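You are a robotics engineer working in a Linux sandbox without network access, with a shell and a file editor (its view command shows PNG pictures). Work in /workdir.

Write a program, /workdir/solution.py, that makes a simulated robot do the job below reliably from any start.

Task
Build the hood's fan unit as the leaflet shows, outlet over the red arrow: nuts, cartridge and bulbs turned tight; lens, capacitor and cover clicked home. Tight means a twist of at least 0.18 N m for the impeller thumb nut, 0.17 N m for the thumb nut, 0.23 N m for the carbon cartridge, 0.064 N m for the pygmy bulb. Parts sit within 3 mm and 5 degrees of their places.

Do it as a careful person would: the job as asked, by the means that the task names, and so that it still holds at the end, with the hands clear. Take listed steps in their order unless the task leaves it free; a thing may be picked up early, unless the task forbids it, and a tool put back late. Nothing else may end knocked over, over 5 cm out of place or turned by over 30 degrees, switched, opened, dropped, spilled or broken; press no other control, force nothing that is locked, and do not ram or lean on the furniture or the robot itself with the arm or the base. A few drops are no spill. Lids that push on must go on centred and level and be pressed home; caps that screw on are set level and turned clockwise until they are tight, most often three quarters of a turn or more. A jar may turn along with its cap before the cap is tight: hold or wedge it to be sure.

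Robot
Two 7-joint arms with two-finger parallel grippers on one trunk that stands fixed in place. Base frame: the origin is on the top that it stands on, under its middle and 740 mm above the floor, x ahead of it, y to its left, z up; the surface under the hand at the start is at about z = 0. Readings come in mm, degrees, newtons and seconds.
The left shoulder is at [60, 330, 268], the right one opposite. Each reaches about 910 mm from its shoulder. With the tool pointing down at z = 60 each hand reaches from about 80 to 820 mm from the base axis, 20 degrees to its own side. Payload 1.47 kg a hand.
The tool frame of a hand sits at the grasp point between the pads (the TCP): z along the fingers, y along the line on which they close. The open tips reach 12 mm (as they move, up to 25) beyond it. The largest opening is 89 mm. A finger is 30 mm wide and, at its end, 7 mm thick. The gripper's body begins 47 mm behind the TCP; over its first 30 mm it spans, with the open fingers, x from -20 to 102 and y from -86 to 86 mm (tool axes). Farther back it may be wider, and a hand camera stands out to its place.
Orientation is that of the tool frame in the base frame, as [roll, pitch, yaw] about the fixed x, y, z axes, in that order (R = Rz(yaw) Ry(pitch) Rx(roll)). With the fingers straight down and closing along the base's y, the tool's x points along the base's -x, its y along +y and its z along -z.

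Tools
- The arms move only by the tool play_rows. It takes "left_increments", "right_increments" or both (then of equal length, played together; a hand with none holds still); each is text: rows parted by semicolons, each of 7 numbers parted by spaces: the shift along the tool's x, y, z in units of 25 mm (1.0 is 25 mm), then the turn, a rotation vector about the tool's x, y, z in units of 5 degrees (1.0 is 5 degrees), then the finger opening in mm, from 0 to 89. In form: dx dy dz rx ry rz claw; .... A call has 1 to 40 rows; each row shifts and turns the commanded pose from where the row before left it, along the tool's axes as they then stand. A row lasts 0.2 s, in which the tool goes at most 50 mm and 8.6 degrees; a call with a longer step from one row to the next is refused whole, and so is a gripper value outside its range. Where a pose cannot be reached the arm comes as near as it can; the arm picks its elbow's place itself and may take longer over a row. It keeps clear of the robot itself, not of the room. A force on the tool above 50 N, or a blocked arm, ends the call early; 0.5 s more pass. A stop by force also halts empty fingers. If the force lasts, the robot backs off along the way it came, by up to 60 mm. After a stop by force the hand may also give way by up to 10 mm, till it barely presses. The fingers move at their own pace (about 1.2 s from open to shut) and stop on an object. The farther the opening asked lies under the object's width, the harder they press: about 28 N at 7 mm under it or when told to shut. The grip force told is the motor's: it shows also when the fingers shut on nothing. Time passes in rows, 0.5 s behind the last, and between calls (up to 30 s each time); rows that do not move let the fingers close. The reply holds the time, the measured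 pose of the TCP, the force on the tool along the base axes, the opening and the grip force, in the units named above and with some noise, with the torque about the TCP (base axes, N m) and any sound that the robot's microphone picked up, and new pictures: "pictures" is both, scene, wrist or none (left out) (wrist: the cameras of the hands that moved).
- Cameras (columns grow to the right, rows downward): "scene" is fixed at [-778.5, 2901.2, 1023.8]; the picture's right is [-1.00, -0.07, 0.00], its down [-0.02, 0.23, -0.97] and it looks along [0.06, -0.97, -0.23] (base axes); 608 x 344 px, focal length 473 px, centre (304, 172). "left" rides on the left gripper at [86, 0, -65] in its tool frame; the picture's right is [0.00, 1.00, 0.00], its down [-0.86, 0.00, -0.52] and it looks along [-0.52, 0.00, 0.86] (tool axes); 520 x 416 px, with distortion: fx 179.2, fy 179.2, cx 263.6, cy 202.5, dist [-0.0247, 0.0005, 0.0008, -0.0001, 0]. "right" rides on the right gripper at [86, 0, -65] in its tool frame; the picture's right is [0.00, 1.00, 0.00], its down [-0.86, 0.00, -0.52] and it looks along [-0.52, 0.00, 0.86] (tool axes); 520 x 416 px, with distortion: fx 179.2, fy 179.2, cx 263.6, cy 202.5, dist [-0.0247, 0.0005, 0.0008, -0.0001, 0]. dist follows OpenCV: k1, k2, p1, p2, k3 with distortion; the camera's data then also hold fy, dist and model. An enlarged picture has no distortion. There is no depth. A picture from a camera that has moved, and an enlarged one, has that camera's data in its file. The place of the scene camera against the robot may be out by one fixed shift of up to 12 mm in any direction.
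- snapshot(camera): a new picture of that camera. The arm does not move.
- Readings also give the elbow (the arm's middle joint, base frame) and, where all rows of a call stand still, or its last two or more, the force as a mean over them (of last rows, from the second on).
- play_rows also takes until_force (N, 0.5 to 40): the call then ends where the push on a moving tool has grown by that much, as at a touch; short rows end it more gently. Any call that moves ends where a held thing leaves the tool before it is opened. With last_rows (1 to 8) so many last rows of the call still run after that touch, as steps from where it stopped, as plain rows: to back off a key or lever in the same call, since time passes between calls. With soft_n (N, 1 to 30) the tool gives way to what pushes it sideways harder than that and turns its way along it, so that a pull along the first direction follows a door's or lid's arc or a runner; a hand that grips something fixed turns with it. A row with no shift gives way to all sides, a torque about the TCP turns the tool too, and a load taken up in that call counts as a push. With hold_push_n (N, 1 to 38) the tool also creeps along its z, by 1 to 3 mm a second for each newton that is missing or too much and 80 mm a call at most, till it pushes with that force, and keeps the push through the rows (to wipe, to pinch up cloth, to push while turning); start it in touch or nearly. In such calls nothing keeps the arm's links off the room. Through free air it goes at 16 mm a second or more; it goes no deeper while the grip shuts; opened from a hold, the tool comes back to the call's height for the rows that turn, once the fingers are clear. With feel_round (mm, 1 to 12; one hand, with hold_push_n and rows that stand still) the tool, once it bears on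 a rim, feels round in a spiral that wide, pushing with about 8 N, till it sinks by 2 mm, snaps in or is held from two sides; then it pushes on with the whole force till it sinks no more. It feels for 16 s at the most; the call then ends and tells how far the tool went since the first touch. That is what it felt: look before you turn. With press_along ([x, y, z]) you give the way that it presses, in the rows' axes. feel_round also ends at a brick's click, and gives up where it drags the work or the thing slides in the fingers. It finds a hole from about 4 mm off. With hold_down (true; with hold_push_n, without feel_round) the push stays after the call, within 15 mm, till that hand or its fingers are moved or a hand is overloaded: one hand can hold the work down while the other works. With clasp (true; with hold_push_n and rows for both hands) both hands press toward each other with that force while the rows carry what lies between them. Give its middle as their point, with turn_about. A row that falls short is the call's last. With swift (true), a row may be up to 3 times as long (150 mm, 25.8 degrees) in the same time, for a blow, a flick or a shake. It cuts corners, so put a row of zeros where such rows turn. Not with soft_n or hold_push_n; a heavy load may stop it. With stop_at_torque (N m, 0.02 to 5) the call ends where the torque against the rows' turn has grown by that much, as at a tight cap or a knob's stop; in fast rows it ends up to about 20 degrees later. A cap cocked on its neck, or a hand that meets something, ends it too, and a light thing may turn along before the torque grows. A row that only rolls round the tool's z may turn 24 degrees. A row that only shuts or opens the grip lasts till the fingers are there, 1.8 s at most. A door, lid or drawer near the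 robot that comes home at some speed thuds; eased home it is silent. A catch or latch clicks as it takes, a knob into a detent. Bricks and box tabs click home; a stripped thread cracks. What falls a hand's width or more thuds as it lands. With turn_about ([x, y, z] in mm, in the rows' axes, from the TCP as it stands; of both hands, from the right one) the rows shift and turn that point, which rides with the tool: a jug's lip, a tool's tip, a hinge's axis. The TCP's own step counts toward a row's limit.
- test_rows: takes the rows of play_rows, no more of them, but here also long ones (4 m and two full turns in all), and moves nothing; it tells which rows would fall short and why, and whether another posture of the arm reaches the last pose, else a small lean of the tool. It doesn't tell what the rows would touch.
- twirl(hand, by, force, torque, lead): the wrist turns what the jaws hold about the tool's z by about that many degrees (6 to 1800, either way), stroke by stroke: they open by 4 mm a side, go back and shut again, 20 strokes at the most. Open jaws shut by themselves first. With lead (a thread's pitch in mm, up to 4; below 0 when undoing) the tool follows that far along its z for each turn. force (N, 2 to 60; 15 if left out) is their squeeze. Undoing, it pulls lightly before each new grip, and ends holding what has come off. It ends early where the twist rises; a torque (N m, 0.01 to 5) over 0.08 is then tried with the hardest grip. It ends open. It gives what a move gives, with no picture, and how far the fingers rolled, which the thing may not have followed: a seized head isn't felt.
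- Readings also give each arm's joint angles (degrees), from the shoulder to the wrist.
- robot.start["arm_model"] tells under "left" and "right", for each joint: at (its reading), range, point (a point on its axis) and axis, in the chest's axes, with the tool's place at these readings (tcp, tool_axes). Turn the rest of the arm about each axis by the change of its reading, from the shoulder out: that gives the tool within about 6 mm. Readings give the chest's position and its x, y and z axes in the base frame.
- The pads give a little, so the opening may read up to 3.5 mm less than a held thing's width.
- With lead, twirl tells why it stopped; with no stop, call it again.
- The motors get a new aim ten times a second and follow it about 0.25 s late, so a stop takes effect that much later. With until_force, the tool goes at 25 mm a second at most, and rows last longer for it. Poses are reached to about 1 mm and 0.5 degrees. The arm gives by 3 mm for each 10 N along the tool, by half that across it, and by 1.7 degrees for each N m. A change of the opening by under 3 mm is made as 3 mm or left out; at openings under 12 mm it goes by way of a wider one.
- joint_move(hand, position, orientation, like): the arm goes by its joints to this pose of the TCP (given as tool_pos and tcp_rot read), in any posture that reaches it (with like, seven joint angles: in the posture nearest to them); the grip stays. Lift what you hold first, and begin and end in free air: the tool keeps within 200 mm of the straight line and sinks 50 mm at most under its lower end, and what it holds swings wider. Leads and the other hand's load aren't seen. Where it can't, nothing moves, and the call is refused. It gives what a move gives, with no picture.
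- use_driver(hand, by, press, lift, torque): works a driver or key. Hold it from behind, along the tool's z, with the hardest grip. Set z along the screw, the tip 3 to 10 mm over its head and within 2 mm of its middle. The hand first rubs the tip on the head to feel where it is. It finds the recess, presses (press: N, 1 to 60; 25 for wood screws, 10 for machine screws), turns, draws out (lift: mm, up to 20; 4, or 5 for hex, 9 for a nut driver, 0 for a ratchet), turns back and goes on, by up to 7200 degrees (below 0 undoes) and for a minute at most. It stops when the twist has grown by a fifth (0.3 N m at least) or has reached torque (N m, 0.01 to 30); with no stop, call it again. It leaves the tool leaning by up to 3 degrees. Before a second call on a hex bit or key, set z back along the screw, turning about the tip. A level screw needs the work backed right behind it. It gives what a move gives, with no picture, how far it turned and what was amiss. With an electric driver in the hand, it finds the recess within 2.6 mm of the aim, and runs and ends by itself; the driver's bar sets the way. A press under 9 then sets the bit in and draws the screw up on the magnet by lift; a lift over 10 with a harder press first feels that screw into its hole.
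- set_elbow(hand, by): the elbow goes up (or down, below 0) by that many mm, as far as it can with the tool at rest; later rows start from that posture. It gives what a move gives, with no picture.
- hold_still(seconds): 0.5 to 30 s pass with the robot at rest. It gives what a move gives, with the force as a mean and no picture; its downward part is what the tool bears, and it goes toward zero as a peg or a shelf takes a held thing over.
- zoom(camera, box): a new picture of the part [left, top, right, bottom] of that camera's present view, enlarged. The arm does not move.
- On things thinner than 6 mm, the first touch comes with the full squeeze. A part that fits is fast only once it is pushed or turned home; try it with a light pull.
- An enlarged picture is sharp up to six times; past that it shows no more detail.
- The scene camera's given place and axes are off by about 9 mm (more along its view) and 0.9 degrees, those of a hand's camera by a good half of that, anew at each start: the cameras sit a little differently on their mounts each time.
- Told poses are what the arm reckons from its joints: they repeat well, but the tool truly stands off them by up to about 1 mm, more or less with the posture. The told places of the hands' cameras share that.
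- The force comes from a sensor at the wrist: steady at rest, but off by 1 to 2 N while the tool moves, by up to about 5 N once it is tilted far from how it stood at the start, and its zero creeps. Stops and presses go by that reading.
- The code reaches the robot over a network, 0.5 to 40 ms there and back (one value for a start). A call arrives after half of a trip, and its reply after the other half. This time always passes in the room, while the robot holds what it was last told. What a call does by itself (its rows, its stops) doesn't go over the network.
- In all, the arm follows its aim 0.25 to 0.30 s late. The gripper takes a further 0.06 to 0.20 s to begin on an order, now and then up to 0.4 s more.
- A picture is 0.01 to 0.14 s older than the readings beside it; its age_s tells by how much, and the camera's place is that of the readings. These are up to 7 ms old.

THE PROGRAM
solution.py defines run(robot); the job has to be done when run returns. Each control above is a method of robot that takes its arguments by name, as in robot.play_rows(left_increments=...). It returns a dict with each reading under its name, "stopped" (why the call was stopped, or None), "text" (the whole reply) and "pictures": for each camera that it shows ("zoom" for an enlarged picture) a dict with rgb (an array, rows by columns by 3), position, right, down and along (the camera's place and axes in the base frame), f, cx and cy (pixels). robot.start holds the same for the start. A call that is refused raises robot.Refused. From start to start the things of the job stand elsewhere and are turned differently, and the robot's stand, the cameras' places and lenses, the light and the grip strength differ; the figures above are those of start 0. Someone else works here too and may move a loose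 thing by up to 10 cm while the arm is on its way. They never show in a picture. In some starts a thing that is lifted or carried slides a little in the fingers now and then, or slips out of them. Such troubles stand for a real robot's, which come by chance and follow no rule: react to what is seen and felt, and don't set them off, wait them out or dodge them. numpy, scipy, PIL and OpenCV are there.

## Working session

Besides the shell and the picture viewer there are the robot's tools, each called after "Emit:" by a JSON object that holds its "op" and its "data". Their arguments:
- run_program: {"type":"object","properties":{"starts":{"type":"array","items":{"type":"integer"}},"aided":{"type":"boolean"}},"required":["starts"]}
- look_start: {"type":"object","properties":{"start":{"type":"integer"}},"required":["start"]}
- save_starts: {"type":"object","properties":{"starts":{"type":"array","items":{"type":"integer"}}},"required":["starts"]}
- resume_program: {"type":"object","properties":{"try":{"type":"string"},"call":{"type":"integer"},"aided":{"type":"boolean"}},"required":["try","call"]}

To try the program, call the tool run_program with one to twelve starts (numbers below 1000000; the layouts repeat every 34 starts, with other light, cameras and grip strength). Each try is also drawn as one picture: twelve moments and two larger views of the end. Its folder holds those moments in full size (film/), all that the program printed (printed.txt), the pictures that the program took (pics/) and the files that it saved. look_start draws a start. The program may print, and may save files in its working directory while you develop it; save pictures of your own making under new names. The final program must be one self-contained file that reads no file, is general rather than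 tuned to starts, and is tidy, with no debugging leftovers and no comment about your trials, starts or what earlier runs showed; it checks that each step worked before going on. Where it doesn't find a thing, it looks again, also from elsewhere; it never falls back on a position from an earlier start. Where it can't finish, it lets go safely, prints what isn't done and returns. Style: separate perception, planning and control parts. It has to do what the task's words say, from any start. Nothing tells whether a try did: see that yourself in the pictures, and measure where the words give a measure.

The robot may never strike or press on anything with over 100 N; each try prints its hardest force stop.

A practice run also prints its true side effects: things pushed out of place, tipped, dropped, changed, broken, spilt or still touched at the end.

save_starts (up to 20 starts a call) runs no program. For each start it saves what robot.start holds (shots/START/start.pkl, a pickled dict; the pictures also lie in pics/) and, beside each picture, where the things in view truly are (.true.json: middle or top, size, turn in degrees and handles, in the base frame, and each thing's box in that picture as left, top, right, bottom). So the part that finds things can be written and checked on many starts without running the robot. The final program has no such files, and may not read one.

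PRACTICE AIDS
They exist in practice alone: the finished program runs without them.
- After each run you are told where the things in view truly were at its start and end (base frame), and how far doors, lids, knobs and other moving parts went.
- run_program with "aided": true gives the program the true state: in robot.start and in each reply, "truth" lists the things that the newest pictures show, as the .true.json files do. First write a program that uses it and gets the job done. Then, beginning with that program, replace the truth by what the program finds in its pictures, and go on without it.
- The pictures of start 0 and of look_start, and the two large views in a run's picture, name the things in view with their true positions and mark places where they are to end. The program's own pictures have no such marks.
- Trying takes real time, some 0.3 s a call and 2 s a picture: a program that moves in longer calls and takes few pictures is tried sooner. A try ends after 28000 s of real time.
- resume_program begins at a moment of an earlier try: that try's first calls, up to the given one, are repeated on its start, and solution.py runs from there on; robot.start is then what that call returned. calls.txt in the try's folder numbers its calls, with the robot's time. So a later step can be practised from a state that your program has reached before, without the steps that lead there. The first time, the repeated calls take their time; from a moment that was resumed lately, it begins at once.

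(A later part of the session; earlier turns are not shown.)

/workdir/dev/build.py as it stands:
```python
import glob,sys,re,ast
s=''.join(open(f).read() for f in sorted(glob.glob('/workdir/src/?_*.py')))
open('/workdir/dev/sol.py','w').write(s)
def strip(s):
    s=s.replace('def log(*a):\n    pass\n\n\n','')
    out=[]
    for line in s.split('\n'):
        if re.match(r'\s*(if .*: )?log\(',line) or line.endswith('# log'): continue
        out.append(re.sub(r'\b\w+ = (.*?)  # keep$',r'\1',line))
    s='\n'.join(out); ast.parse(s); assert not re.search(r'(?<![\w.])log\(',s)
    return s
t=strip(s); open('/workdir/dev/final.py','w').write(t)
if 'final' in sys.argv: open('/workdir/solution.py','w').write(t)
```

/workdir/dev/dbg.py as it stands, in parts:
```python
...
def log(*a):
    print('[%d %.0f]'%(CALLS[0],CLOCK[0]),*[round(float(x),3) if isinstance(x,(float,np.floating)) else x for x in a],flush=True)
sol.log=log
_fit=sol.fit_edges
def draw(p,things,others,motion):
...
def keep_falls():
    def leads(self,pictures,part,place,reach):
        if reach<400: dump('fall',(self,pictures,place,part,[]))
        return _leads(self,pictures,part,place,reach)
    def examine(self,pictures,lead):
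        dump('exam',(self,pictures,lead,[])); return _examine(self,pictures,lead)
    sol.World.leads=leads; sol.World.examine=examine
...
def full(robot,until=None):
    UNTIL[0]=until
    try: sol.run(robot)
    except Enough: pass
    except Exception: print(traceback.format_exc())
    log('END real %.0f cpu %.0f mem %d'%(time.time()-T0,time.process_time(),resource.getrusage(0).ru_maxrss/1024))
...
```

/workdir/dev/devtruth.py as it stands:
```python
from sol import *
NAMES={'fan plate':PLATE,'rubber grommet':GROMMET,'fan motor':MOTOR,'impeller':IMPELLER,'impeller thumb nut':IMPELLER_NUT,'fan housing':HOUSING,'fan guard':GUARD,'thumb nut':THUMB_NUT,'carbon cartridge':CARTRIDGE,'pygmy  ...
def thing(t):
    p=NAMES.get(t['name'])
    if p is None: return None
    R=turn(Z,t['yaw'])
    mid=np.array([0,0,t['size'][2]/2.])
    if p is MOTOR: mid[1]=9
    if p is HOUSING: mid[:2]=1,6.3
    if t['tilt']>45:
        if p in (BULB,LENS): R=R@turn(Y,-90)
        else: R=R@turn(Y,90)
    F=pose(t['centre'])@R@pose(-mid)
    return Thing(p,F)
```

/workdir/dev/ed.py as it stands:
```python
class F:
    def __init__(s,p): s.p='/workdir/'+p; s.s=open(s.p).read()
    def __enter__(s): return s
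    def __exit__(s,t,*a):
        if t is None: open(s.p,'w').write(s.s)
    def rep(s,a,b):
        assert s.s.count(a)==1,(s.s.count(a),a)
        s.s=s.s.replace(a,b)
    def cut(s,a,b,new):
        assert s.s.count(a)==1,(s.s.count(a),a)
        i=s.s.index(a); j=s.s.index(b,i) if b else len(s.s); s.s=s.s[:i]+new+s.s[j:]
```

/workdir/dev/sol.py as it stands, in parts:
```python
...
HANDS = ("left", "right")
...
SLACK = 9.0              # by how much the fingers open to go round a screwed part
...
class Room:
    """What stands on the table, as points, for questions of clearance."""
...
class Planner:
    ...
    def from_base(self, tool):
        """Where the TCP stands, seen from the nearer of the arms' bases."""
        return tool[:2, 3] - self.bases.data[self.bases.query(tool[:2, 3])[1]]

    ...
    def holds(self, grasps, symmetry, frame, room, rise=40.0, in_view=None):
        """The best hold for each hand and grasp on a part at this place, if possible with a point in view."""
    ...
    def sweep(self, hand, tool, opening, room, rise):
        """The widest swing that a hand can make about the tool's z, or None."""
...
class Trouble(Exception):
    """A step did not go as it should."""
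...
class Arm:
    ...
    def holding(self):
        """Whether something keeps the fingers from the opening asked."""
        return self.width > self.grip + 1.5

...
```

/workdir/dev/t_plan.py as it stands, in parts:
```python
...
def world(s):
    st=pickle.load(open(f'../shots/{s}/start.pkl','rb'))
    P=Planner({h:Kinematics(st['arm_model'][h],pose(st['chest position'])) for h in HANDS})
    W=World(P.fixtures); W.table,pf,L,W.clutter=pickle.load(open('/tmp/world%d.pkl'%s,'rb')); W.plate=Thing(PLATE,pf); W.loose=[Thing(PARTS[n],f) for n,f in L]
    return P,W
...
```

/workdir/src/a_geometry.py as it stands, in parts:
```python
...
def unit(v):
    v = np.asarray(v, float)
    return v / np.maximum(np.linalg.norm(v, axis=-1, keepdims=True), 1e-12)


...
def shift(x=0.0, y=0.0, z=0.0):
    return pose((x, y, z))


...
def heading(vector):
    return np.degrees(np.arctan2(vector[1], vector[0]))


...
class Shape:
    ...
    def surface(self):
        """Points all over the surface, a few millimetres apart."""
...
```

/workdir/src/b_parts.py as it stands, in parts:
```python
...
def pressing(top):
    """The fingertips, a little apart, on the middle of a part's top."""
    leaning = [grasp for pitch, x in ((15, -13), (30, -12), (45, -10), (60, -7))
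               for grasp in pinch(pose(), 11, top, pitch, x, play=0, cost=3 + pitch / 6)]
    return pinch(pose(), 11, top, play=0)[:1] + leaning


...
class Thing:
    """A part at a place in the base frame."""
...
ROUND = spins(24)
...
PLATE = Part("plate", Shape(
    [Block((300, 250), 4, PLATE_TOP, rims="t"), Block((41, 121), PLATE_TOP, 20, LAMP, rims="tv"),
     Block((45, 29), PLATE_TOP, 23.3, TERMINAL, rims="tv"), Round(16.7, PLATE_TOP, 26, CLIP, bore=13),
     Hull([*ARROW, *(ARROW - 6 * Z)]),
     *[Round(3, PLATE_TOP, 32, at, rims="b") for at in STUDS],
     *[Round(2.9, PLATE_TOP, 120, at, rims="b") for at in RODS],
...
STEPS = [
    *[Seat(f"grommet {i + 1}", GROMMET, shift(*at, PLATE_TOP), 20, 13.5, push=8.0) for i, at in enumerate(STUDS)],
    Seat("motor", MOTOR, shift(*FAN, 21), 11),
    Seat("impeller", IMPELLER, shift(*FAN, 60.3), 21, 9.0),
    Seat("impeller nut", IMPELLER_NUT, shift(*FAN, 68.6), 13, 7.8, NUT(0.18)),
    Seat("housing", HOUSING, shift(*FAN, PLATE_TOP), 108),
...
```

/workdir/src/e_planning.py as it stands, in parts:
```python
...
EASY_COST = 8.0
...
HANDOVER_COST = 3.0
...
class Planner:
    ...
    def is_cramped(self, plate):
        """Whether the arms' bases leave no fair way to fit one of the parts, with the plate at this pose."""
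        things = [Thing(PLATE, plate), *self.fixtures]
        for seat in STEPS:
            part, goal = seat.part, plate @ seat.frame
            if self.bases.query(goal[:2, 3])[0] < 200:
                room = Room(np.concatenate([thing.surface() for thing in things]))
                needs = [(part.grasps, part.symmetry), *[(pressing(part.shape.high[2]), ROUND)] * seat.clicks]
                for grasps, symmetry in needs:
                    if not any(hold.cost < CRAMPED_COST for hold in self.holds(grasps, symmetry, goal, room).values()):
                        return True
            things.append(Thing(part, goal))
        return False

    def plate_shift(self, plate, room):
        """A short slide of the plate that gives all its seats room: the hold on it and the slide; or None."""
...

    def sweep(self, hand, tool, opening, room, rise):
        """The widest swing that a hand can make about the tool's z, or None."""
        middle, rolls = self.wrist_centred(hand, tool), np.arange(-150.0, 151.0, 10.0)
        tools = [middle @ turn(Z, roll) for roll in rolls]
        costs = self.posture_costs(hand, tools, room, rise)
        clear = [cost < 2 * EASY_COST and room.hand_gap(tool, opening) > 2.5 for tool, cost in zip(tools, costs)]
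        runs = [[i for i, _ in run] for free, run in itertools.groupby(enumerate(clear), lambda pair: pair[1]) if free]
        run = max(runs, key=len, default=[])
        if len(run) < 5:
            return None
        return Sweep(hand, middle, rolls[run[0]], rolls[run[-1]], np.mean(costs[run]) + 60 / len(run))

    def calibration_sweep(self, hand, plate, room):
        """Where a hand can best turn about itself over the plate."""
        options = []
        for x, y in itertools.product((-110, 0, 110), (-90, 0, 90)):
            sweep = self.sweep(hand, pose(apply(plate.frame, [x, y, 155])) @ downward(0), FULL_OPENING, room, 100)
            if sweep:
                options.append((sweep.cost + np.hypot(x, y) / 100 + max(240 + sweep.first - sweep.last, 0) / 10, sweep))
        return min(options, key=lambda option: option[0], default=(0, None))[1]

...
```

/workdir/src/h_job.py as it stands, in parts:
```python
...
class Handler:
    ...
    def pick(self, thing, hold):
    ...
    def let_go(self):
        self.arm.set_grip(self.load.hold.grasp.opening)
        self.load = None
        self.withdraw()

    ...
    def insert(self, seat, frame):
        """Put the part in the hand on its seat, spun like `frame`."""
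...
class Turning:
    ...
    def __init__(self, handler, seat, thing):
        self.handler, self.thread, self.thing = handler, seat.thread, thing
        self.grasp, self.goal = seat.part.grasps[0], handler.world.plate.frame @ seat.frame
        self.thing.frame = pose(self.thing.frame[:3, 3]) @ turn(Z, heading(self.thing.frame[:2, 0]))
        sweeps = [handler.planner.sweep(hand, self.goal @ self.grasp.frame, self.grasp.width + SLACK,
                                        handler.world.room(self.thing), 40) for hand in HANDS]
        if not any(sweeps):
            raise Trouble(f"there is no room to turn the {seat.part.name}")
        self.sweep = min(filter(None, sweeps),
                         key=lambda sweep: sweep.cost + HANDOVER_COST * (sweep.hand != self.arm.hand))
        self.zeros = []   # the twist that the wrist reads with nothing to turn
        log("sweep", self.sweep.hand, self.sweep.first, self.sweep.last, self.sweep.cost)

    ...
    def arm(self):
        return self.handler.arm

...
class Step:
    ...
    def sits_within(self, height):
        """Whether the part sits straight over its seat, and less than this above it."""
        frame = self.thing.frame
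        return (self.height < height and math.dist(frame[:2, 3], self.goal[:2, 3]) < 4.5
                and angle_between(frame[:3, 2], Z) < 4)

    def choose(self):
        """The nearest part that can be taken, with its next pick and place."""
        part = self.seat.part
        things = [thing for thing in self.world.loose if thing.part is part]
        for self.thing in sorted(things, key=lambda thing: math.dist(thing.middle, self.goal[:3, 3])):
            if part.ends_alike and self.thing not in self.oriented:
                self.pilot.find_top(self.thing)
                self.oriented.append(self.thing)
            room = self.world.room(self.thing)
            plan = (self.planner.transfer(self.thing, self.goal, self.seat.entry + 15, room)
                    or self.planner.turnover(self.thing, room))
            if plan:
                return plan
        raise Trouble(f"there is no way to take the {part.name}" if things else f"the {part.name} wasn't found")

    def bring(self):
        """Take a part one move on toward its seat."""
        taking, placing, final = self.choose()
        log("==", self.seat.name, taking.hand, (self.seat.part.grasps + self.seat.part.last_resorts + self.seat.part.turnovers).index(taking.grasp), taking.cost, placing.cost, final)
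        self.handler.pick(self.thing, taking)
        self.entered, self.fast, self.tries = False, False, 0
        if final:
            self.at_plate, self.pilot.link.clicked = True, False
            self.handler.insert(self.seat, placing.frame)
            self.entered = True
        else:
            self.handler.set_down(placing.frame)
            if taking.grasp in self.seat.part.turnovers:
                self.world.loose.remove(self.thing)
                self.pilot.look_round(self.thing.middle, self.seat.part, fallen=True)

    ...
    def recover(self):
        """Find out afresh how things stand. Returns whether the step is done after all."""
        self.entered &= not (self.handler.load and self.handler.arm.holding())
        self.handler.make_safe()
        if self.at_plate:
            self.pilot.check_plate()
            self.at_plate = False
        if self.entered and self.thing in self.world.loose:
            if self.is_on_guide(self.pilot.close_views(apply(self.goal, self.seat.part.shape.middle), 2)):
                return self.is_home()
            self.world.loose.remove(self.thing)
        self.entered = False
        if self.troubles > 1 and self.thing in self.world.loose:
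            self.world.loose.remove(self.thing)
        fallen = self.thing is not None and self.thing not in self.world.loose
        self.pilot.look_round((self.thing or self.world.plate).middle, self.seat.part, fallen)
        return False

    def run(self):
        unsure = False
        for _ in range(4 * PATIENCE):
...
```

Emit:
{"op": "run_program", "data": {"starts": [272,273,274,275,276,277,278,279,280,268]}}

```text
start 272: the program ran to its end; ended at 1799 s after 1062 calls; force stops 0; side effects: none; picture: runs/047_start272/film.png
truly, at the start (base frame, mm): fan plate middle [321.0, 269.0, 60.0], turned 1.0 degrees; rubber grommet middle [245.0, 531.0, 5.0], turned 72.0 degrees; rubber grommet middle [222.0, 667.0, 5.0], turned -94.0 degrees; rubber grommet middle [376.0, 815.0, 5.0], turned -57.0 degrees; fan motor middle [322.0, 507.0, 30.0], turned 9.0 degrees; impeller middle [127.0, 575.0, 18.0], turned -86.0 degrees; fan housing middle [524.0, 665.0, 45.0], turned -110.0 degrees; fan guard middle [304.0, 10.0, 11.0], turned -90.0 degrees; impeller thumb nut middle [258.0, 585.0, 14.0], turned -91.0 degrees; thumb nut middle [61.0, 82.0, 9.0], turned -131.0 degrees; thumb nut middle [272.0, -199.0, 9.0], turned 161.0 degrees; carbon cartridge middle [467.0, 43.0, 20.0], turned -88.0 degrees; pygmy bulb middle [538.0, 344.0, 33.0], turned -100.0 degrees; pygmy bulb middle [427.0, 454.0, 13.0], turned 0.0 degrees; lamp lens middle [483.0, -139.0, 25.0], turned -114.0 degrees; capacitor middle [629.0, 2.0, 12.0], turned 85.0 degrees
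truly, at the end (base frame, mm): fan plate middle [317.0, 264.0, 60.0], turned 3.0 degrees; rubber grommet middle [269.0, 327.0, 17.0], turned 8.0 degrees; rubber grommet middle [240.0, 271.0, 17.0], turned 177.0 degrees; rubber grommet middle [303.0, 273.0, 17.0], turned -97.0 degrees; fan motor middle [269.0, 299.0, 51.0], turned 3.0 degrees; impeller middle [269.0, 290.0, 78.0], turned 175.0 degrees; fan housing middle [270.0, 297.0, 57.0], turned 3.0 degrees; fan guard middle [271.0, 291.0, 113.0], turned -177.0 degrees; impeller thumb nut middle [270.0, 290.0, 82.0], turned -87.0 degrees; thumb nut middle [182.0, 286.0, 121.0], turned -157.0 degrees; carbon cartridge middle [467.0, 43.0, 20.0], turned -88.0 degrees; pygmy bulb middle [538.0, 344.0, 33.0], turned -100.0 degrees; pygmy bulb middle [427.0, 454.0, 13.0], turned 0.0 degrees; lamp lens middle [483.0, -139.0, 25.0], turned -114.0 degrees; capacitor middle [629.0, 2.0, 12.0], turned 85.0 degrees; terminal cover middle [527.0, 212.0, 11.0], turned 155.0 degrees
thumb nut 1: there is no room to turn the thumb nut
thumb nut 1: the thumb nut slipped out
thumb nut 1: the thumb nut doesn't come up
thumb nut 1: the thumb nut doesn't come up
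thumb nut 1: the thumb nut doesn't come up
thumb nut 1: the thumb nut doesn't come up
thumb nut 1: the thumb nut doesn't come up
thumb nut 1: the thumb nut doesn't come up
thumb nut 1: the thumb nut doesn't come up
thumb nut 1: the thumb nut doesn't come up
thumb nut 1: the thumb nut doesn't come up
thumb nut 1: the thumb nut doesn't come up
Giving up: the thumb nut 1 couldn't be fitted
Not done: thumb nut 1, thumb nut 2, cartridge, bulb 1, bulb 2, cover, capacitor, lens

start 273: the program ran to its end; ended at 1262 s after 779 calls; force stops 0; side effects: none; picture: runs/047_start273/film.png
truly, at the start (base frame, mm): fan plate middle [337.0, -220.0, 60.0], turned -91.0 degrees; rubber grommet middle [285.0, 229.0, 5.0], turned 49.0 degrees; rubber grommet middle [191.0, -14.0, 5.0], turned 149.0 degrees; rubber grommet middle [274.0, 281.0, 5.0], turned -23.0 degrees; fan motor middle [328.0, -8.0, 30.0], turned -89.0 degrees; impeller middle [287.0, 136.0, 18.0], turned -83.0 degrees; fan housing middle [474.0, 75.0, 45.0], turned -90.0 degrees; fan guard middle [302.0, -493.0, 11.0], turned -91.0 degrees; impeller thumb nut middle [98.0, 10.0, 14.0], turned -136.0 degrees; thumb nut middle [299.0, -684.0, 9.0], turned -148.0 degrees; carbon cartridge middle [474.0, -468.0, 20.0], turned -163.0 degrees; pygmy bulb middle [524.0, -197.0, 13.0], turned 13.0 degrees; pygmy bulb middle [606.0, 30.0, 13.0], turned 12.0 degrees; lamp lens middle [657.0, -587.0, 25.0], turned -143.0 degrees; capacitor middle [516.0, -349.0, 12.0], turned 64.0 degrees; terminal cover middle [527.0, -274.0, 11.0], turned -105.0 degrees
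truly, at the end (base frame, mm): fan plate middle [337.0, -220.0, 60.0], turned -91.0 degrees; rubber grommet middle [348.0, -144.0, 17.0], turned -32.0 degrees; rubber grommet middle [347.0, -207.0, 17.0], turned 110.0 degrees; fan motor middle [361.0, -183.0, 51.0], turned 148.0 degrees; impeller middle [366.0, -176.0, 78.0], turned 179.0 degrees; fan housing middle [373.0, -176.0, 57.0], turned -91.0 degrees; fan guard middle [367.0, -176.0, 113.0], turned -91.0 degrees; thumb nut middle [364.0, -265.0, 115.0], turned -148.0 degrees; carbon cartridge middle [367.0, -176.0, 126.0], turned -1.0 degrees; pygmy bulb middle [328.0, -332.0, 51.0], turned 142.0 degrees; pygmy bulb middle [398.0, -333.0, 51.0], turned 134.0 degrees; lamp lens middle [363.0, -333.0, 50.0], turned 88.0 degrees; capacitor middle [246.0, -249.0, 38.0], turned -77.0 degrees; terminal cover middle [249.0, -129.0, 23.0], turned 89.0 degrees
The fan unit is built.

start 274: the program ran to its end; ended at 1364 s after 849 calls; force stops 0; side effects: none; picture: runs/047_start274/film.png
truly, at the start (base frame, mm): fan plate middle [344.0, -210.0, 60.0], turned -90.0 degrees; rubber grommet middle [165.0, -243.0, 5.0], turned -74.0 degrees; rubber grommet middle [347.0, 279.0, 5.0], turned -169.0 degrees; rubber grommet middle [96.0, -57.0, 5.0], turned -60.0 degrees; fan motor middle [289.0, 4.0, 30.0], turned -101.0 degrees; impeller middle [293.0, 135.0, 18.0], turned -3.0 degrees; fan housing middle [555.0, 113.0, 45.0], turned 172.0 degrees; fan guard middle [207.0, -456.0, 11.0], turned 0.0 degrees; impeller thumb nut middle [176.0, 246.0, 14.0], turned 28.0 degrees; thumb nut middle [352.0, -527.0, 9.0], turned -20.0 degrees; thumb nut middle [361.0, -605.0, 9.0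], turned 79.0 degrees; carbon cartridge middle [449.0, -463.0, 20.0], turned -92.0 degrees; pygmy bulb middle [392.0, 18.0, 13.0], turned -9.0 degrees; pygmy bulb middle [506.0, -26.0, 13.0], turned -2.0 degrees; lamp lens middle [651.0, -561.0, 25.0], turned 138.0 degrees; capacitor middle [520.0, -361.0, 12.0], turned -147.0 degrees
truly, at the end (base frame, mm): fan plate middle [344.0, -210.0, 60.0], turned -90.0 degrees; rubber grommet middle [409.0, -165.0, 17.0], turned 137.0 degrees; rubber grommet middle [354.0, -196.0, 17.0], turned 70.0 degrees; rubber grommet middle [354.0, -134.0, 17.0], turned 147.0 degrees; fan motor middle [367.0, -173.0, 51.0], turned 149.0 degrees; impeller middle [372.0, -165.0, 78.0], turned -41.0 degrees; fan housing middle [379.0, -166.0, 57.0], turned -90.0 degrees; fan guard middle [373.0, -166.0, 113.0], turned 90.0 degrees; impeller thumb nut middle [372.0, -165.0, 82.0], turned 121.0 degrees; thumb nut middle [372.0, -76.0, 115.0], turned -127.0 degrees; thumb nut middle [372.0, -254.0, 115.0], turned -163.0 degrees; carbon cartridge middle [373.0, -166.0, 126.0], turned 0.0 degrees; pygmy bulb middle [337.0, -322.0, 51.0], turned 135.0 degrees; pygmy bulb middle [407.0, -322.0, 51.0], turned 126.0 degrees; lamp lens middle [372.0, -322.0, 50.0], turned -90.0 degrees; capacitor middle [254.0, -240.0, 38.0], turned 134.0 degrees
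bulb 2: the bulb isn't where it was
The fan unit is built.

start 275: the program ran to its end; ended at 1449 s after 921 calls; force stops 0; side effects: none; picture: runs/047_start275/film.png
truly, at the start (base frame, mm): fan plate middle [344.0, 290.0, 60.0], turned -90.0 degrees; rubber grommet middle [360.0, 803.0, 5.0], turned -62.0 degrees; rubber grommet middle [296.0, 499.0, 5.0], turned -144.0 degrees; rubber grommet middle [287.0, 768.0, 5.0], turned -133.0 degrees; fan motor middle [39.0, 461.0, 30.0], turned 103.0 degrees; impeller middle [115.0, 688.0, 18.0], turned -175.0 degrees; fan housing middle [542.0, 702.0, 45.0], turned -6.0 degrees; fan guard middle [252.0, -22.0, 11.0], turned -155.0 degrees; impeller thumb nut middle [370.0, 484.0, 14.0], turned 132.0 degrees; thumb nut middle [181.0, -199.0, 9.0], turned -79.0 degrees; thumb nut middle [412.0, -94.0, 9.0], turned -117.0 degrees; carbon cartridge middle [461.0, 59.0, 20.0], turned -87.0 degrees; pygmy bulb middle [309.0, 596.0, 13.0], turned 115.0 degrees; pygmy bulb middle [519.0, 412.0, 33.0], turned -82.0 degrees; lamp lens middle [591.0, -84.0, 25.0], turned 85.0 degrees; capacitor middle [503.0, 181.0, 12.0], turned 15.0 degrees
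truly, at the end (base frame, mm): fan plate middle [344.0, 290.0, 60.0], turned -90.0 degrees; rubber grommet middle [354.0, 303.0, 17.0], turned -137.0 degrees; rubber grommet middle [408.0, 335.0, 17.0], turned -170.0 degrees; rubber grommet middle [354.0, 367.0, 17.0], turned -159.0 degrees; fan motor middle [368.0, 343.0, 51.0], turned 29.0 degrees; impeller middle [372.0, 335.0, 78.0], turned 156.0 degrees; fan housing middle [379.0, 335.0, 57.0], turned -90.0 degrees; fan guard middle [372.0, 334.0, 113.0], turned -90.0 degrees; thumb nut middle [373.0, 246.0, 115.0], turned -30.0 degrees; thumb nut middle [372.0, 424.0, 115.0], turned -73.0 degrees; carbon cartridge middle [372.0, 334.0, 126.0], turned -179.0 degrees; pygmy bulb middle [408.0, 178.0, 51.0], turned 133.0 degrees; pygmy bulb middle [338.0, 178.0, 51.0], turned 78.0 degrees; lamp lens middle [373.0, 178.0, 50.0], turned -89.0 degrees; capacitor middle [255.0, 259.0, 38.0], turned -66.0 degrees; terminal cover middle [254.0, 379.0, 23.0], turned -91.0 degrees
cover: the cover isn't where it was
cover: the fingers were stopped above the cover
lens: the lens isn't home
The fan unit is built.

start 276: the program ran to its end; ended at 1286 s after 773 calls; force stops 0; side effects: none; picture: runs/047_start276/film.png
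truly, at the start (base frame, mm): fan plate middle [350.0, -123.0, 60.0], turned -91.0 degrees; rubber grommet middle [211.0, 298.0, 5.0], turned 63.0 degrees; rubber grommet middle [406.0, 66.0, 5.0], turned -172.0 degrees; rubber grommet middle [391.0, 115.0, 5.0], turned 105.0 degrees; fan motor middle [57.0, 215.0, 30.0], turned 88.0 degrees; impeller middle [171.0, 131.0, 18.0], turned 86.0 degrees; fan housing middle [548.0, 312.0, 45.0], turned 131.0 degrees; fan guard middle [248.0, -417.0, 11.0], turned -113.0 degrees; impeller thumb nut middle [225.0, 247.0, 14.0], turned 142.0 degrees; thumb nut middle [97.0, -91.0, 9.0], turned 52.0 degrees; thumb nut middle [302.0, -602.0, 9.0], turned 46.0 degrees; carbon cartridge middle [484.0, -355.0, 20.0], turned -90.0 degrees; pygmy bulb middle [528.0, 49.0, 33.0], turned -88.0 degrees; pygmy bulb middle [530.0, -7.0, 33.0], turned -88.0 degrees; lamp lens middle [519.0, -520.0, 25.0], turned -141.0 degrees; capacitor middle [517.0, -238.0, 12.0], turned -100.0 degrees
truly, at the end (base frame, mm): fan plate middle [350.0, -123.0, 60.0], turned -91.0 degrees; rubber grommet middle [360.0, -110.0, 17.0], turned 3.0 degrees; rubber grommet middle [415.0, -79.0, 17.0], turned 3.0 degrees; rubber grommet middle [360.0, -47.0, 17.0], turned -110.0 degrees; impeller middle [378.0, -79.0, 78.0], turned -138.0 degrees; fan housing middle [385.0, -80.0, 57.0], turned -91.0 degrees; fan guard middle [379.0, -80.0, 113.0], turned 89.0 degrees; impeller thumb nut middle [378.0, -79.0, 82.0], turned -24.0 degrees; thumb nut middle [379.0, 10.0, 115.0], turned 82.0 degrees; thumb nut middle [377.0, -168.0, 115.0], turned -177.0 degrees; carbon cartridge middle [379.0, -80.0, 126.0], turned 179.0 degrees; pygmy bulb middle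 [411.0, -236.0, 51.0], turned 164.0 degrees; pygmy bulb middle [341.0, -235.0, 51.0], turned -61.0 degrees; lamp lens middle [376.0, -236.0, 50.0], turned 89.0 degrees; capacitor middle [259.0, -152.0, 38.0], turned 125.0 degrees; terminal cover middle [261.0, -32.0, 23.0], turned 89.0 degrees
The fan unit is built.

start 277: the program ran to its end; ended at 1407 s after 903 calls; force stops 0; side effects: none; picture: runs/047_start277/film.png
truly, at the start (base frame, mm): fan plate middle [328.0, -5.0, 60.0], turned -93.0 degrees; rubber grommet middle [163.0, -115.0, 5.0], turned -120.0 degrees; rubber grommet middle [112.0, 90.0, 5.0], turned 89.0 degrees; rubber grommet middle [217.0, 209.0, 5.0], turned -172.0 degrees; fan motor middle [323.0, 215.0, 30.0], turned -90.0 degrees; impeller middle [253.0, 376.0, 18.0], turned -77.0 degrees; fan housing middle [512.0, 418.0, 45.0], turned 7.0 degrees; fan guard middle [287.0, -313.0, 11.0], turned -99.0 degrees; impeller thumb nut middle [137.0, 154.0, 14.0], turned 7.0 degrees; thumb nut middle [151.0, -446.0, 9.0], turned 66.0 degrees; thumb nut middle [441.0, -509.0, 9.0], turned -5.0 degrees; carbon cartridge middle [479.0, -274.0, 20.0], turned -167.0 degrees; pygmy bulb middle [508.0, 266.0, 13.0], turned -137.0 degrees; pygmy bulb middle [516.0, 108.0, 33.0], turned -89.0 degrees; lamp lens middle [502.0, -392.0, 38.0], turned -92.0 degrees; capacitor middle [521.0, -107.0, 12.0], turned 49.0 degrees
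truly, at the end (base frame, mm): fan plate middle [328.0, -5.0, 60.0], turned -93.0 degrees; rubber grommet middle [338.0, 8.0, 17.0], turned -47.0 degrees; rubber grommet middle [395.0, 36.0, 17.0], turned 133.0 degrees; fan motor middle [368.0, 38.0, 51.0], turned -94.0 degrees; impeller middle [358.0, 38.0, 78.0], turned -7.0 degrees; fan housing middle [365.0, 37.0, 57.0], turned -93.0 degrees; fan guard middle [358.0, 38.0, 113.0], turned 87.0 degrees; impeller thumb nut middle [358.0, 38.0, 82.0], turned -99.0 degrees; thumb nut middle [363.0, 127.0, 115.0], turned 159.0 degrees; thumb nut middle [353.0, -51.0, 115.0], turned 175.0 degrees; carbon cartridge middle [358.0, 38.0, 126.0], turned 177.0 degrees; pygmy bulb middle [384.0, -120.0, 51.0], turned 102.0 degrees; pygmy bulb middle [315.0, -116.0, 51.0], turned 27.0 degrees; lamp lens middle [349.0, -118.0, 50.0], turned -93.0 degrees; capacitor middle [236.0, -30.0, 38.0], turned -150.0 degrees; terminal cover middle [243.0, 90.0, 23.0], turned 87.0 degrees
grommet 1: the right arm did not get through: stopped in row 9 (right hand): the held thing left the tool; the commanded pose is now the measured one
grommet 1: the right arm did not get through: stopped in row 7 (right hand): the held thing left the tool; the commanded pose is now the measured one
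The fan unit is built.

start 278: the program ran to its end; ended at 1469 s after 868 calls; force stops 0; side effects: none; picture: runs/047_start278/film.png
truly, at the start (base frame, mm): fan plate middle [344.0, -110.0, 60.0], turned -90.0 degrees; rubber grommet middle [170.0, 33.0, 5.0], turned -51.0 degrees; rubber grommet middle [287.0, 185.0, 5.0], turned 42.0 degrees; rubber grommet middle [187.0, -238.0, 5.0], turned -112.0 degrees; fan motor middle [73.0, 108.0, 30.0], turned -84.0 degrees; impeller middle [261.0, 357.0, 18.0], turned 124.0 degrees; fan housing middle [481.0, 213.0, 45.0], turned -175.0 degrees; fan guard middle [284.0, -417.0, 11.0], turned -87.0 degrees; impeller thumb nut middle [415.0, 392.0, 14.0], turned 53.0 degrees; thumb nut middle [118.0, -515.0, 9.0], turned 20.0 degrees; thumb nut middle [156.0, -339.0, 9.0], turned -21.0 degrees; carbon cartridge middle [462.0, -386.0, 20.0], turned -92.0 degrees; pygmy bulb middle [308.0, 81.0, 13.0], turned 129.0 degrees; pygmy bulb middle [529.0, -29.0, 33.0], turned -93.0 degrees; lamp lens middle [486.0, -569.0, 25.0], turned -78.0 degrees; capacitor middle [533.0, -232.0, 12.0], turned -39.0 degrees
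truly, at the end (base frame, mm): fan plate middle [344.0, -110.0, 60.0], turned -90.0 degrees; rubber grommet middle [408.0, -66.0, 17.0], turned 51.0 degrees; rubber grommet middle [354.0, -34.0, 17.0], turned -73.0 degrees; rubber grommet middle [354.0, -96.0, 17.0], turned -140.0 degrees; fan motor middle [381.0, -65.0, 51.0], turned -91.0 degrees; impeller middle [373.0, -65.0, 78.0], turned -108.0 degrees; fan housing middle [380.0, -64.0, 57.0], turned -90.0 degrees; fan guard middle [372.0, -66.0, 113.0], turned -90.0 degrees; impeller thumb nut middle [372.0, -65.0, 82.0], turned 100.0 degrees; thumb nut middle [372.0, -154.0, 115.0], turned 91.0 degrees; thumb nut middle [372.0, 24.0, 115.0], turned -10.0 degrees; carbon cartridge middle [372.0, -66.0, 126.0], turned 1.0 degrees; pygmy bulb middle [407.0, -222.0, 51.0], turned 131.0 degrees; pygmy bulb middle [337.0, -222.0, 51.0], turned 135.0 degrees; lamp lens middle [372.0, -222.0, 50.0], turned -90.0 degrees; capacitor middle [254.0, -140.0, 38.0], turned -155.0 degrees
The fan unit is built.

start 279: the program ran to its end; ended at 1408 s after 881 calls; force stops 0; side effects: none; picture: runs/047_start279/film.png
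truly, at the start (base frame, mm): fan plate middle [339.0, -117.0, 60.0], turned -89.0 degrees; rubber grommet middle [265.0, 105.0, 5.0], turned -70.0 degrees; rubber grommet middle [348.0, 193.0, 5.0], turned -121.0 degrees; rubber grommet middle [263.0, 153.0, 5.0], turned -160.0 degrees; fan motor middle [112.0, 151.0, 30.0], turned -13.0 degrees; impeller middle [234.0, 332.0, 18.0], turned -84.0 degrees; fan housing middle [464.0, 155.0, 45.0], turned -91.0 degrees; fan guard middle [259.0, -392.0, 11.0], turned -176.0 degrees; impeller thumb nut middle [441.0, 384.0, 14.0], turned 29.0 degrees; thumb nut middle [230.0, -550.0, 9.0], turned -117.0 degrees; carbon cartridge middle [483.0, -353.0, 20.0], turned -91.0 degrees; pygmy bulb middle [533.0, 12.0, 33.0], turned -98.0 degrees; pygmy bulb middle [525.0, -43.0, 33.0], turned -98.0 degrees; lamp lens middle [483.0, -496.0, 25.0], turned 65.0 degrees; capacitor middle [527.0, -230.0, 12.0], turned -78.0 degrees; terminal cover middle [527.0, -127.0, 11.0], turned 115.0 degrees
truly, at the end (base frame, mm): fan plate middle [339.0, -117.0, 60.0], turned -89.0 degrees; rubber grommet middle [403.0, -72.0, 17.0], turned -132.0 degrees; rubber grommet middle [348.0, -103.0, 17.0], turned -32.0 degrees; rubber grommet middle [347.0, -40.0, 17.0], turned 92.0 degrees; impeller middle [367.0, -72.0, 78.0], turned -76.0 degrees; fan housing middle [374.0, -72.0, 57.0], turned -89.0 degrees; fan guard middle [367.0, -73.0, 113.0], turned 91.0 degrees; impeller thumb nut middle [366.0, -72.0, 82.0], turned -120.0 degrees; thumb nut middle [368.0, -161.0, 115.0], turned -53.0 degrees; thumb nut middle [365.0, 17.0, 115.0], turned 177.0 degrees; carbon cartridge middle [367.0, -73.0, 126.0], turned 1.0 degrees; pygmy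 bulb middle [404.0, -228.0, 51.0], turned 91.0 degrees; pygmy bulb middle [334.0, -229.0, 51.0], turned -89.0 degrees; lamp lens middle [369.0, -229.0, 50.0], turned -89.0 degrees; capacitor middle [249.0, -148.0, 38.0], turned 136.0 degrees; terminal cover middle [248.0, -28.0, 23.0], turned 91.0 degrees
housing: the housing isn't where it was
lens: the right arm found no way
The fan unit is built.

start 280: the program ran to its end; ended at 1316 s after 837 calls; force stops 0; side effects: none; picture: runs/047_start280/film.png
truly, at the start (base frame, mm): fan plate middle [305.0, -125.0, 60.0], turned -83.0 degrees; rubber grommet middle [248.0, 89.0, 5.0], turned -14.0 degrees; rubber grommet middle [28.0, 89.0, 5.0], turned 28.0 degrees; rubber grommet middle [363.0, 80.0, 5.0], turned -54.0 degrees; fan motor middle [441.0, 364.0, 30.0], turned -63.0 degrees; impeller middle [263.0, 235.0, 18.0], turned -92.0 degrees; fan housing middle [506.0, 189.0, 45.0], turned -92.0 degrees; fan guard middle [264.0, -459.0, 11.0], turned 6.0 degrees; impeller thumb nut middle [149.0, 254.0, 14.0], turned -148.0 degrees; thumb nut middle [366.0, -600.0, 9.0], turned -13.0 degrees; thumb nut middle [523.0, -572.0, 9.0], turned -23.0 degrees; carbon cartridge middle [456.0, -382.0, 20.0], turned 8.0 degrees; pygmy bulb middle [307.0, 91.0, 13.0], turned 83.0 degrees; pygmy bulb middle [163.0, 95.0, 13.0], turned 94.0 degrees; lamp lens middle [503.0, -492.0, 38.0], turned -88.0 degrees; capacitor middle [496.0, -209.0, 12.0], turned -174.0 degrees
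truly, at the end (base frame, mm): fan plate middle [305.0, -125.0, 60.0], turned -84.0 degrees; rubber grommet middle [306.0, -48.0, 17.0], turned -103.0 degrees; rubber grommet middle [364.0, -73.0, 17.0], turned -2.0 degrees; fan motor middle [324.0, -85.0, 51.0], turned 155.0 degrees; impeller middle [327.0, -78.0, 78.0], turned 119.0 degrees; fan housing middle [335.0, -77.0, 57.0], turned -83.0 degrees; fan guard middle [329.0, -77.0, 113.0], turned -84.0 degrees; thumb nut middle [318.0, 11.0, 115.0], turned 8.0 degrees; thumb nut middle [338.0, -166.0, 115.0], turned -16.0 degrees; carbon cartridge middle [329.0, -77.0, 126.0], turned 7.0 degrees; pygmy bulb middle [380.0, -229.0, 51.0], turned -167.0 degrees; pygmy bulb middle [311.0, -237.0, 51.0], turned -7.0 degrees; lamp lens middle [345.0, -233.0, 50.0], turned -83.0 degrees; capacitor middle [219.0, -165.0, 38.0], turned -80.0 degrees; terminal cover middle [205.0, -46.0, 23.0], turned -85.0 degrees
The fan unit is built.

start 268: the program ran to its end; ended at 1271 s after 784 calls; force stops 0; side effects: none; picture: runs/047_start268/film.png
truly, at the start (base frame, mm): fan plate middle [345.0, 181.0, 60.0], turned -90.0 degrees; rubber grommet middle [325.0, 426.0, 5.0], turned -133.0 degrees; fan motor middle [198.0, 418.0, 30.0], turned 12.0 degrees; impeller middle [239.0, 581.0, 18.0], turned -41.0 degrees; fan housing middle [453.0, 463.0, 45.0], turned -82.0 degrees; fan guard middle [304.0, -87.0, 11.0], turned -90.0 degrees; impeller thumb nut middle [420.0, 665.0, 14.0], turned 27.0 degrees; thumb nut middle [419.0, -317.0, 9.0], turned -80.0 degrees; carbon cartridge middle [469.0, -73.0, 20.0], turned -92.0 degrees; pygmy bulb middle [528.0, 255.0, 33.0], turned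 -102.0 degrees; pygmy bulb middle [516.0, 200.0, 33.0], turned -102.0 degrees; lamp lens middle [433.0, -236.0, 38.0], turned -90.0 degrees; capacitor middle [587.0, -185.0, 12.0], turned -132.0 degrees; terminal cover middle [528.0, 96.0, 11.0], turned 113.0 degrees; bulb holder middle [522.0, 228.0, 10.0], turned -102.0 degrees; leaflet middle [673.0, 170.0, 133.0], turned -90.0 degrees
truly, at the end (base frame, mm): fan plate middle [344.0, 182.0, 60.0], turned -91.0 degrees; rubber grommet middle [408.0, 225.0, 17.0], turned -91.0 degrees; fan motor middle [381.0, 226.0, 51.0], turned -92.0 degrees; impeller middle [372.0, 227.0, 78.0], turned -38.0 degrees; fan housing middle [380.0, 226.0, 57.0], turned -91.0 degrees; fan guard middle [373.0, 226.0, 113.0], turned 89.0 degrees; impeller thumb nut middle [372.0, 227.0, 82.0], turned -18.0 degrees; thumb nut middle [371.0, 138.0, 115.0], turned 101.0 degrees; carbon cartridge middle [373.0, 226.0, 126.0], turned 178.0 degrees; pygmy bulb middle [405.0, 69.0, 51.0], turned -31.0 degrees; pygmy bulb middle [335.0, 70.0, 51.0], turned -31.0 degrees; lamp lens middle [370.0, 70.0, 50.0], turned -91.0 degrees; capacitor middle [253.0, 153.0, 38.0], turned 176.0 degrees; terminal cover middle [255.0, 273.0, 23.0], turned 89.0 degrees
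The fan unit is built.
```

View /workdir/runs/047_start272/film.png

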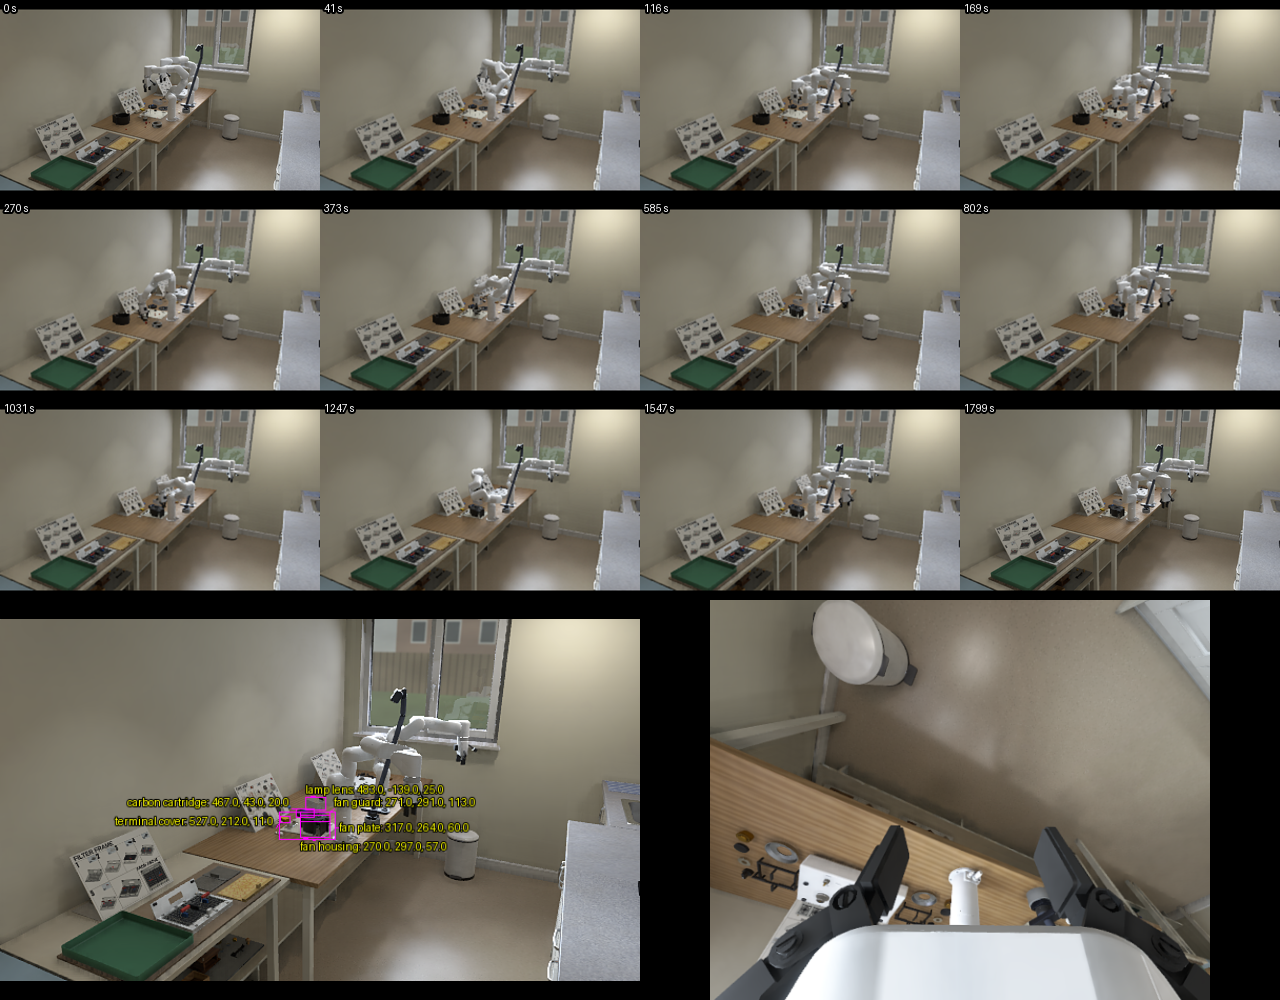

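```bash
cd /workdir; cat > dev/t_cramp.py <<'E'
import t_plan,sys
from t_plan import *
import pickle
def chk(P,pf):
    things=[Thing(PLATE,pf),*P.fixtures]; out=[]
    for seat in STEPS:
        part,goal=seat.part,pf@seat.frame
        d=P.bases.query(goal[:2,3])[0]
        if d<215:
            room=Room(np.concatenate([t.surface() for t in things]))
            c=min([h.cost for h in P.holds(part.grasps,part.symmetry,goal,room).values()],default=99)
            s='%s d%.0f c%.0f'%(seat.name,d,c)
            if seat.thread:
                g=part.grasps[0]; sws=[P.sweep(h,goal@g.frame,g.width+SLACK,room,40) for h in HANDS]
                s+=' sw'+str([x and int(x.last-x.first) for x in sws])
            if seat.clicks: s+=' p%.0f'%min([h.cost for h in P.holds(pressing(part.shape.high[2]),ROUND,goal,room).values()],default=99)
            if d<170 or c>8: out.append(s)
        things.append(Thing(part,goal))
    return out
if __name__=='__main__':
  for s in map(int,sys.argv[1:]):
    P,W=world(s); pf=W.plate.frame
    o=chk(P,pf)
    if o:
        print(s,pf[:2,3],round(heading(pf[:2,0])),o,flush=True)
        u=unit(-P.from_base(pf))
        print('   +6mm',chk(P,shift(*(6*u))@pf),flush=True)
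E
cd dev; (OMP_NUM_THREADS=1 timeout 500 python t_cramp.py $(seq 0 16) > /tmp/a.txt 2>&1 &  OMP_NUM_THREADS=1 timeout 500 python t_cramp.py $(seq 17 33) > /tmp/b.txt 2>&1; wait); cat /tmp/a.txt /tmp/b.txt
```

```text
0 [324. 268.] 2 ['thumb nut 1 d135 c3 sw[None, 70]']
   +6mm ['housing d215 c12', 'thumb nut 1 d129 c3 sw[None, None]']
12 [ 253. -199.] -91 ['capacitor d145 c2 p1']
   +6mm ['capacitor d139 c4 p2']
14 [299. 329.] -91 ['capacitor d151 c2 p0']
   +6mm ['cover d170 c4 p10', 'capacitor d145 c3 p1']
21 [293. 341.] -90 ['capacitor d144 c3 p1']
   +6mm ['cover d170 c4 p10', 'capacitor d138 c5 p3']
23 [293. 244.] -87 ['cover d138 c36 p21']
   +6mm ['cover d133 c39 p29']
29 [ 256. -214.] -94 ['capacitor d139 c4 p2']
   +6mm ['capacitor d133 c10 p4']
32 [ 281. -233.] -1 ['thumb nut 1 d155 c0 sw[80, 120]', 'cover d130 c99 p15']
   +6mm ['thumb nut 1 d150 c0 sw[70, 40]', 'cover d124 c99 p16']
```

```bash
cd /workdir && python - <<'E'
import sys
sys.path.insert(0,'dev')
from ed import F
with F('src/e_planning.py') as f:
    f.rep('''            if self.bases.query(goal[:2, 3])[0] < 200:
''','''            if np.linalg.norm(self.from_base(goal)) < 200:
''')
    f.rep('''                        return True
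            things.append''','''                        return True
                if seat.thread and not any(sweep.last - sweep.first > 85 for sweep in self.turnings(part, goal, room)):
                    return True
            things.append''')
    f.rep('''    def sweep(self, hand, tool, opening, room, rise):
        """The widest swing that a hand can make about the tool's z, or None."""''','''    def sweep(self, hand, tool, opening, room, rise, limit=2 * EASY_COST):
        """The widest swing that a hand can make about the tool's z with its cost under a limit, or None."""''')
    f.rep('''cost < 2 * EASY_COST and room.hand_gap''','''cost < limit and room.hand_gap''')
    f.rep('''    def calibration_sweep(self''','''    def turnings(self, part, goal, room, limit=2 * EASY_COST):
        """The sweeps in which one hand or the other can turn a part on its seat."""
        grasp = part.grasps[0]
        sweeps = [self.sweep(hand, goal @ grasp.frame, grasp.width + SLACK, room, 40, limit) for hand in HANDS]
        return list(filter(None, sweeps))

    def calibration_sweep(self''')
with F('src/h_job.py') as f:
    f.cut('''        sweeps = [handler.planner.sweep(hand''','''        self.zeros = []''','''        turnings = partial(handler.planner.turnings, seat.part, self.goal, handler.world.room(thing))
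        sweeps = turnings() or turnings(limit=np.inf)
        if not sweeps:
            raise Trouble(f"there is no room to turn the {seat.part.name}")
        self.sweep = min(sweeps, key=lambda sweep: sweep.cost + HANDOVER_COST * (sweep.hand != self.arm.hand))
''')
    f.cut('''    def choose(self):''','''            if part.ends_alike and''','''    def candidates(self):
        """The loose parts that fit the seat, the nearest first."""
        things = [thing for thing in self.world.loose if thing.part is self.seat.part]
        return sorted(things, key=lambda thing: math.dist(thing.middle, self.goal[:3, 3]))

    def choose(self):
        """The next pick and place for the nearest part that can be taken."""
        part, things = self.seat.part, self.candidates()
        for self.thing in things:
''')
    f.rep('''        self.handler.pick(self.thing, taking)
        self.entered, self.fast, self.tries = False, False, 0
''','''        self.entered, self.fast, self.tries = False, False, 0
        self.handler.pick(self.thing, taking)
''')
    f.rep('''        self.entered &= not (self.handler.load and self.handler.arm.holding())
''','''        if self.entered and self.handler.load:
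            self.handler.let_go()
''')
    f.rep('''self.seat.part, fallen)
        return False
''','''self.seat.part, fallen)
        for self.thing in self.candidates()[:1]:
            self.entered = self.sits_within(self.seat.gap + 1)
        return False
''')
E
python dev/build.py; python dev/undef.py | tail -6; grep -n "def cut" -A10 dev/ed.py; sed -n '/^class Turning/,/def arm/p' src/h_job.py; sed -n '/def candidates/,/def bring/p' src/h_job.py
cat > dev/t_slide.py <<'E'
from t_plan import *
from t_cramp import chk
for s in map(int,sys.argv[1:]):
    P,W=world(s); pf=W.plate.frame
    if min(np.linalg.norm(P.from_base(pf@seat.frame)) for seat in STEPS)>210: continue
    u=unit(-P.from_base(pf))
    for d in (-4,0,4):
        W.plate.frame=shift(*(d*u))@pf; t0=time.time()
        c=P.is_cramped(W.plate.frame)
        if c:
            r=P.plate_shift(W.plate,W.room(W.plate))
            print(s,d,'cramped',r and (r[0].hand,round(r[0].cost),r[1][:2,3],chk(P,r[1]@W.plate.frame)),round(time.time()-t0),flush=True)
E
cd dev; (OMP_NUM_THREADS=1 timeout 550 python t_slide.py $(seq 0 20) > /tmp/a.txt 2>&1 &  OMP_NUM_THREADS=1 timeout 550 python t_slide.py $(seq 21 33) > /tmp/b.txt 2>&1; wait); cat /tmp/a.txt /tmp/b.txt
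```

```text
unused globals ['run']
unused methods []
unread attrs []
unread fields []
unknown attrs []
long lines []
9:    def cut(s,a,b,new):
10-        assert s.s.count(a)==1,(s.s.count(a),a)
11-        i=s.s.index(a); j=s.s.index(b,i) if b else len(s.s); s.s=s.s[:i]+new+s.s[j:]
class Turning:
    """Turns the part in the hand down its thread, stroke by stroke."""

    def __init__(self, handler, seat, thing):
        self.handler, self.thread, self.thing = handler, seat.thread, thing
        self.grasp, self.goal = seat.part.grasps[0], handler.world.plate.frame @ seat.frame
        self.thing.frame = pose(self.thing.frame[:3, 3]) @ turn(Z, heading(self.thing.frame[:2, 0]))
        turnings = partial(handler.planner.turnings, seat.part, self.goal, handler.world.room(thing))
        sweeps = turnings() or turnings(limit=np.inf)
        if not sweeps:
            raise Trouble(f"there is no room to turn the {seat.part.name}")
        self.sweep = min(sweeps, key=lambda sweep: sweep.cost + HANDOVER_COST * (sweep.hand != self.arm.hand))
        self.zeros = []   # the twist that the wrist reads with nothing to turn
        log("sweep", self.sweep.hand, self.sweep.first, self.sweep.last, self.sweep.cost)

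    @property
    def arm(self):
    def candidates(self):
        """The loose parts that fit the seat, the nearest first."""
        things = [thing for thing in self.world.loose if thing.part is self.seat.part]
        return sorted(things, key=lambda thing: math.dist(thing.middle, self.goal[:3, 3]))

    def choose(self):
        """The next pick and place for the nearest part that can be taken."""
        part, things = self.seat.part, self.candidates()
        for self.thing in things:
            if part.ends_alike and self.thing not in self.oriented:
                self.pilot.find_top(self.thing)
                self.oriented.append(self.thing)
            room = self.world.room(self.thing)
            plan = (self.planner.transfer(self.thing, self.goal, self.seat.entry + 15, room)
                    or self.planner.turnover(self.thing, room))
            if plan:
                return plan
        raise Trouble(f"there is no way to take the {part.name}" if things else f"the {part.name} wasn't found")

    def bring(self):
0 0 cramped ('left', 0, array([ 13., -23.]), ['thumb nut 1 d154 c0 sw[None, 110]']) 12
0 4 cramped ('left', 0, array([ 18., -18.]), ['thumb nut 1 d154 c0 sw[120, 110]']) 12
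23 -4 cramped ('left', 0, array([ 9., 33.]), ['cover d154 c6 p6']) 13
23 0 cramped ('right', 0, array([11., 41.]), ['cover d155 c5 p9']) 13
23 4 cramped ('left', 0, array([17., 29.]), ['cover d155 c6 p6']) 14
32 -4 cramped ('left', 0, array([ 23., -13.]), ['thumb nut 1 d163 c0 sw[170, 260]', 'cover d155 c7 p1']) 14
32 0 cramped ('left', 0, array([ 29., -17.]), ['thumb nut 1 d161 c0 sw[100, 160]', 'cover d159 c6 p0']) 13
32 4 cramped ('left', 0, array([ 29., -17.]), ['thumb nut 1 d157 c0 sw[90, 130]', 'cover d155 c7 p1']) 13
```

```bash
cd /workdir && python - <<'E'
import sys
sys.path.insert(0,'dev')
from ed import F
with F('dev/dbg.py') as f:
    f.rep('''for x in a],flush=True)
sol.log=log
''','''for x in a],flush=True,file=OUT[0])
sol.log=log
OUT=[None]
def to_file():
    OUT[0]=open('log.txt','w')
    def p(*a): print(CALLS[0],str(*a)[:130]); log('!!!!',*a)
    sol.print=p
''')
E
cat > dev/devsolution.py <<'E'
import sys
sys.path.insert(0,'/workdir/dev')
from dbg import *
def run(robot):
    to_file(); keep_falls(); full(robot)
E
cp dev/devsolution.py solution.py; cat dev/falls.sh; df -h /workdir | tail -1
```

```text
#!/bin/bash
# summary of drops and recoveries
for d in "$@"; do echo "--- $d"; grep -E "DROPPED|TRUTH|leads|examined|SKIPPED|\] == |fitted|^[a-zA-Z]" runs/$d/printed.txt | grep -v "dropped on purpose" | cut -c1-${W:-175}; done
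/dev/vda        252G   11G   71G  14% /
```

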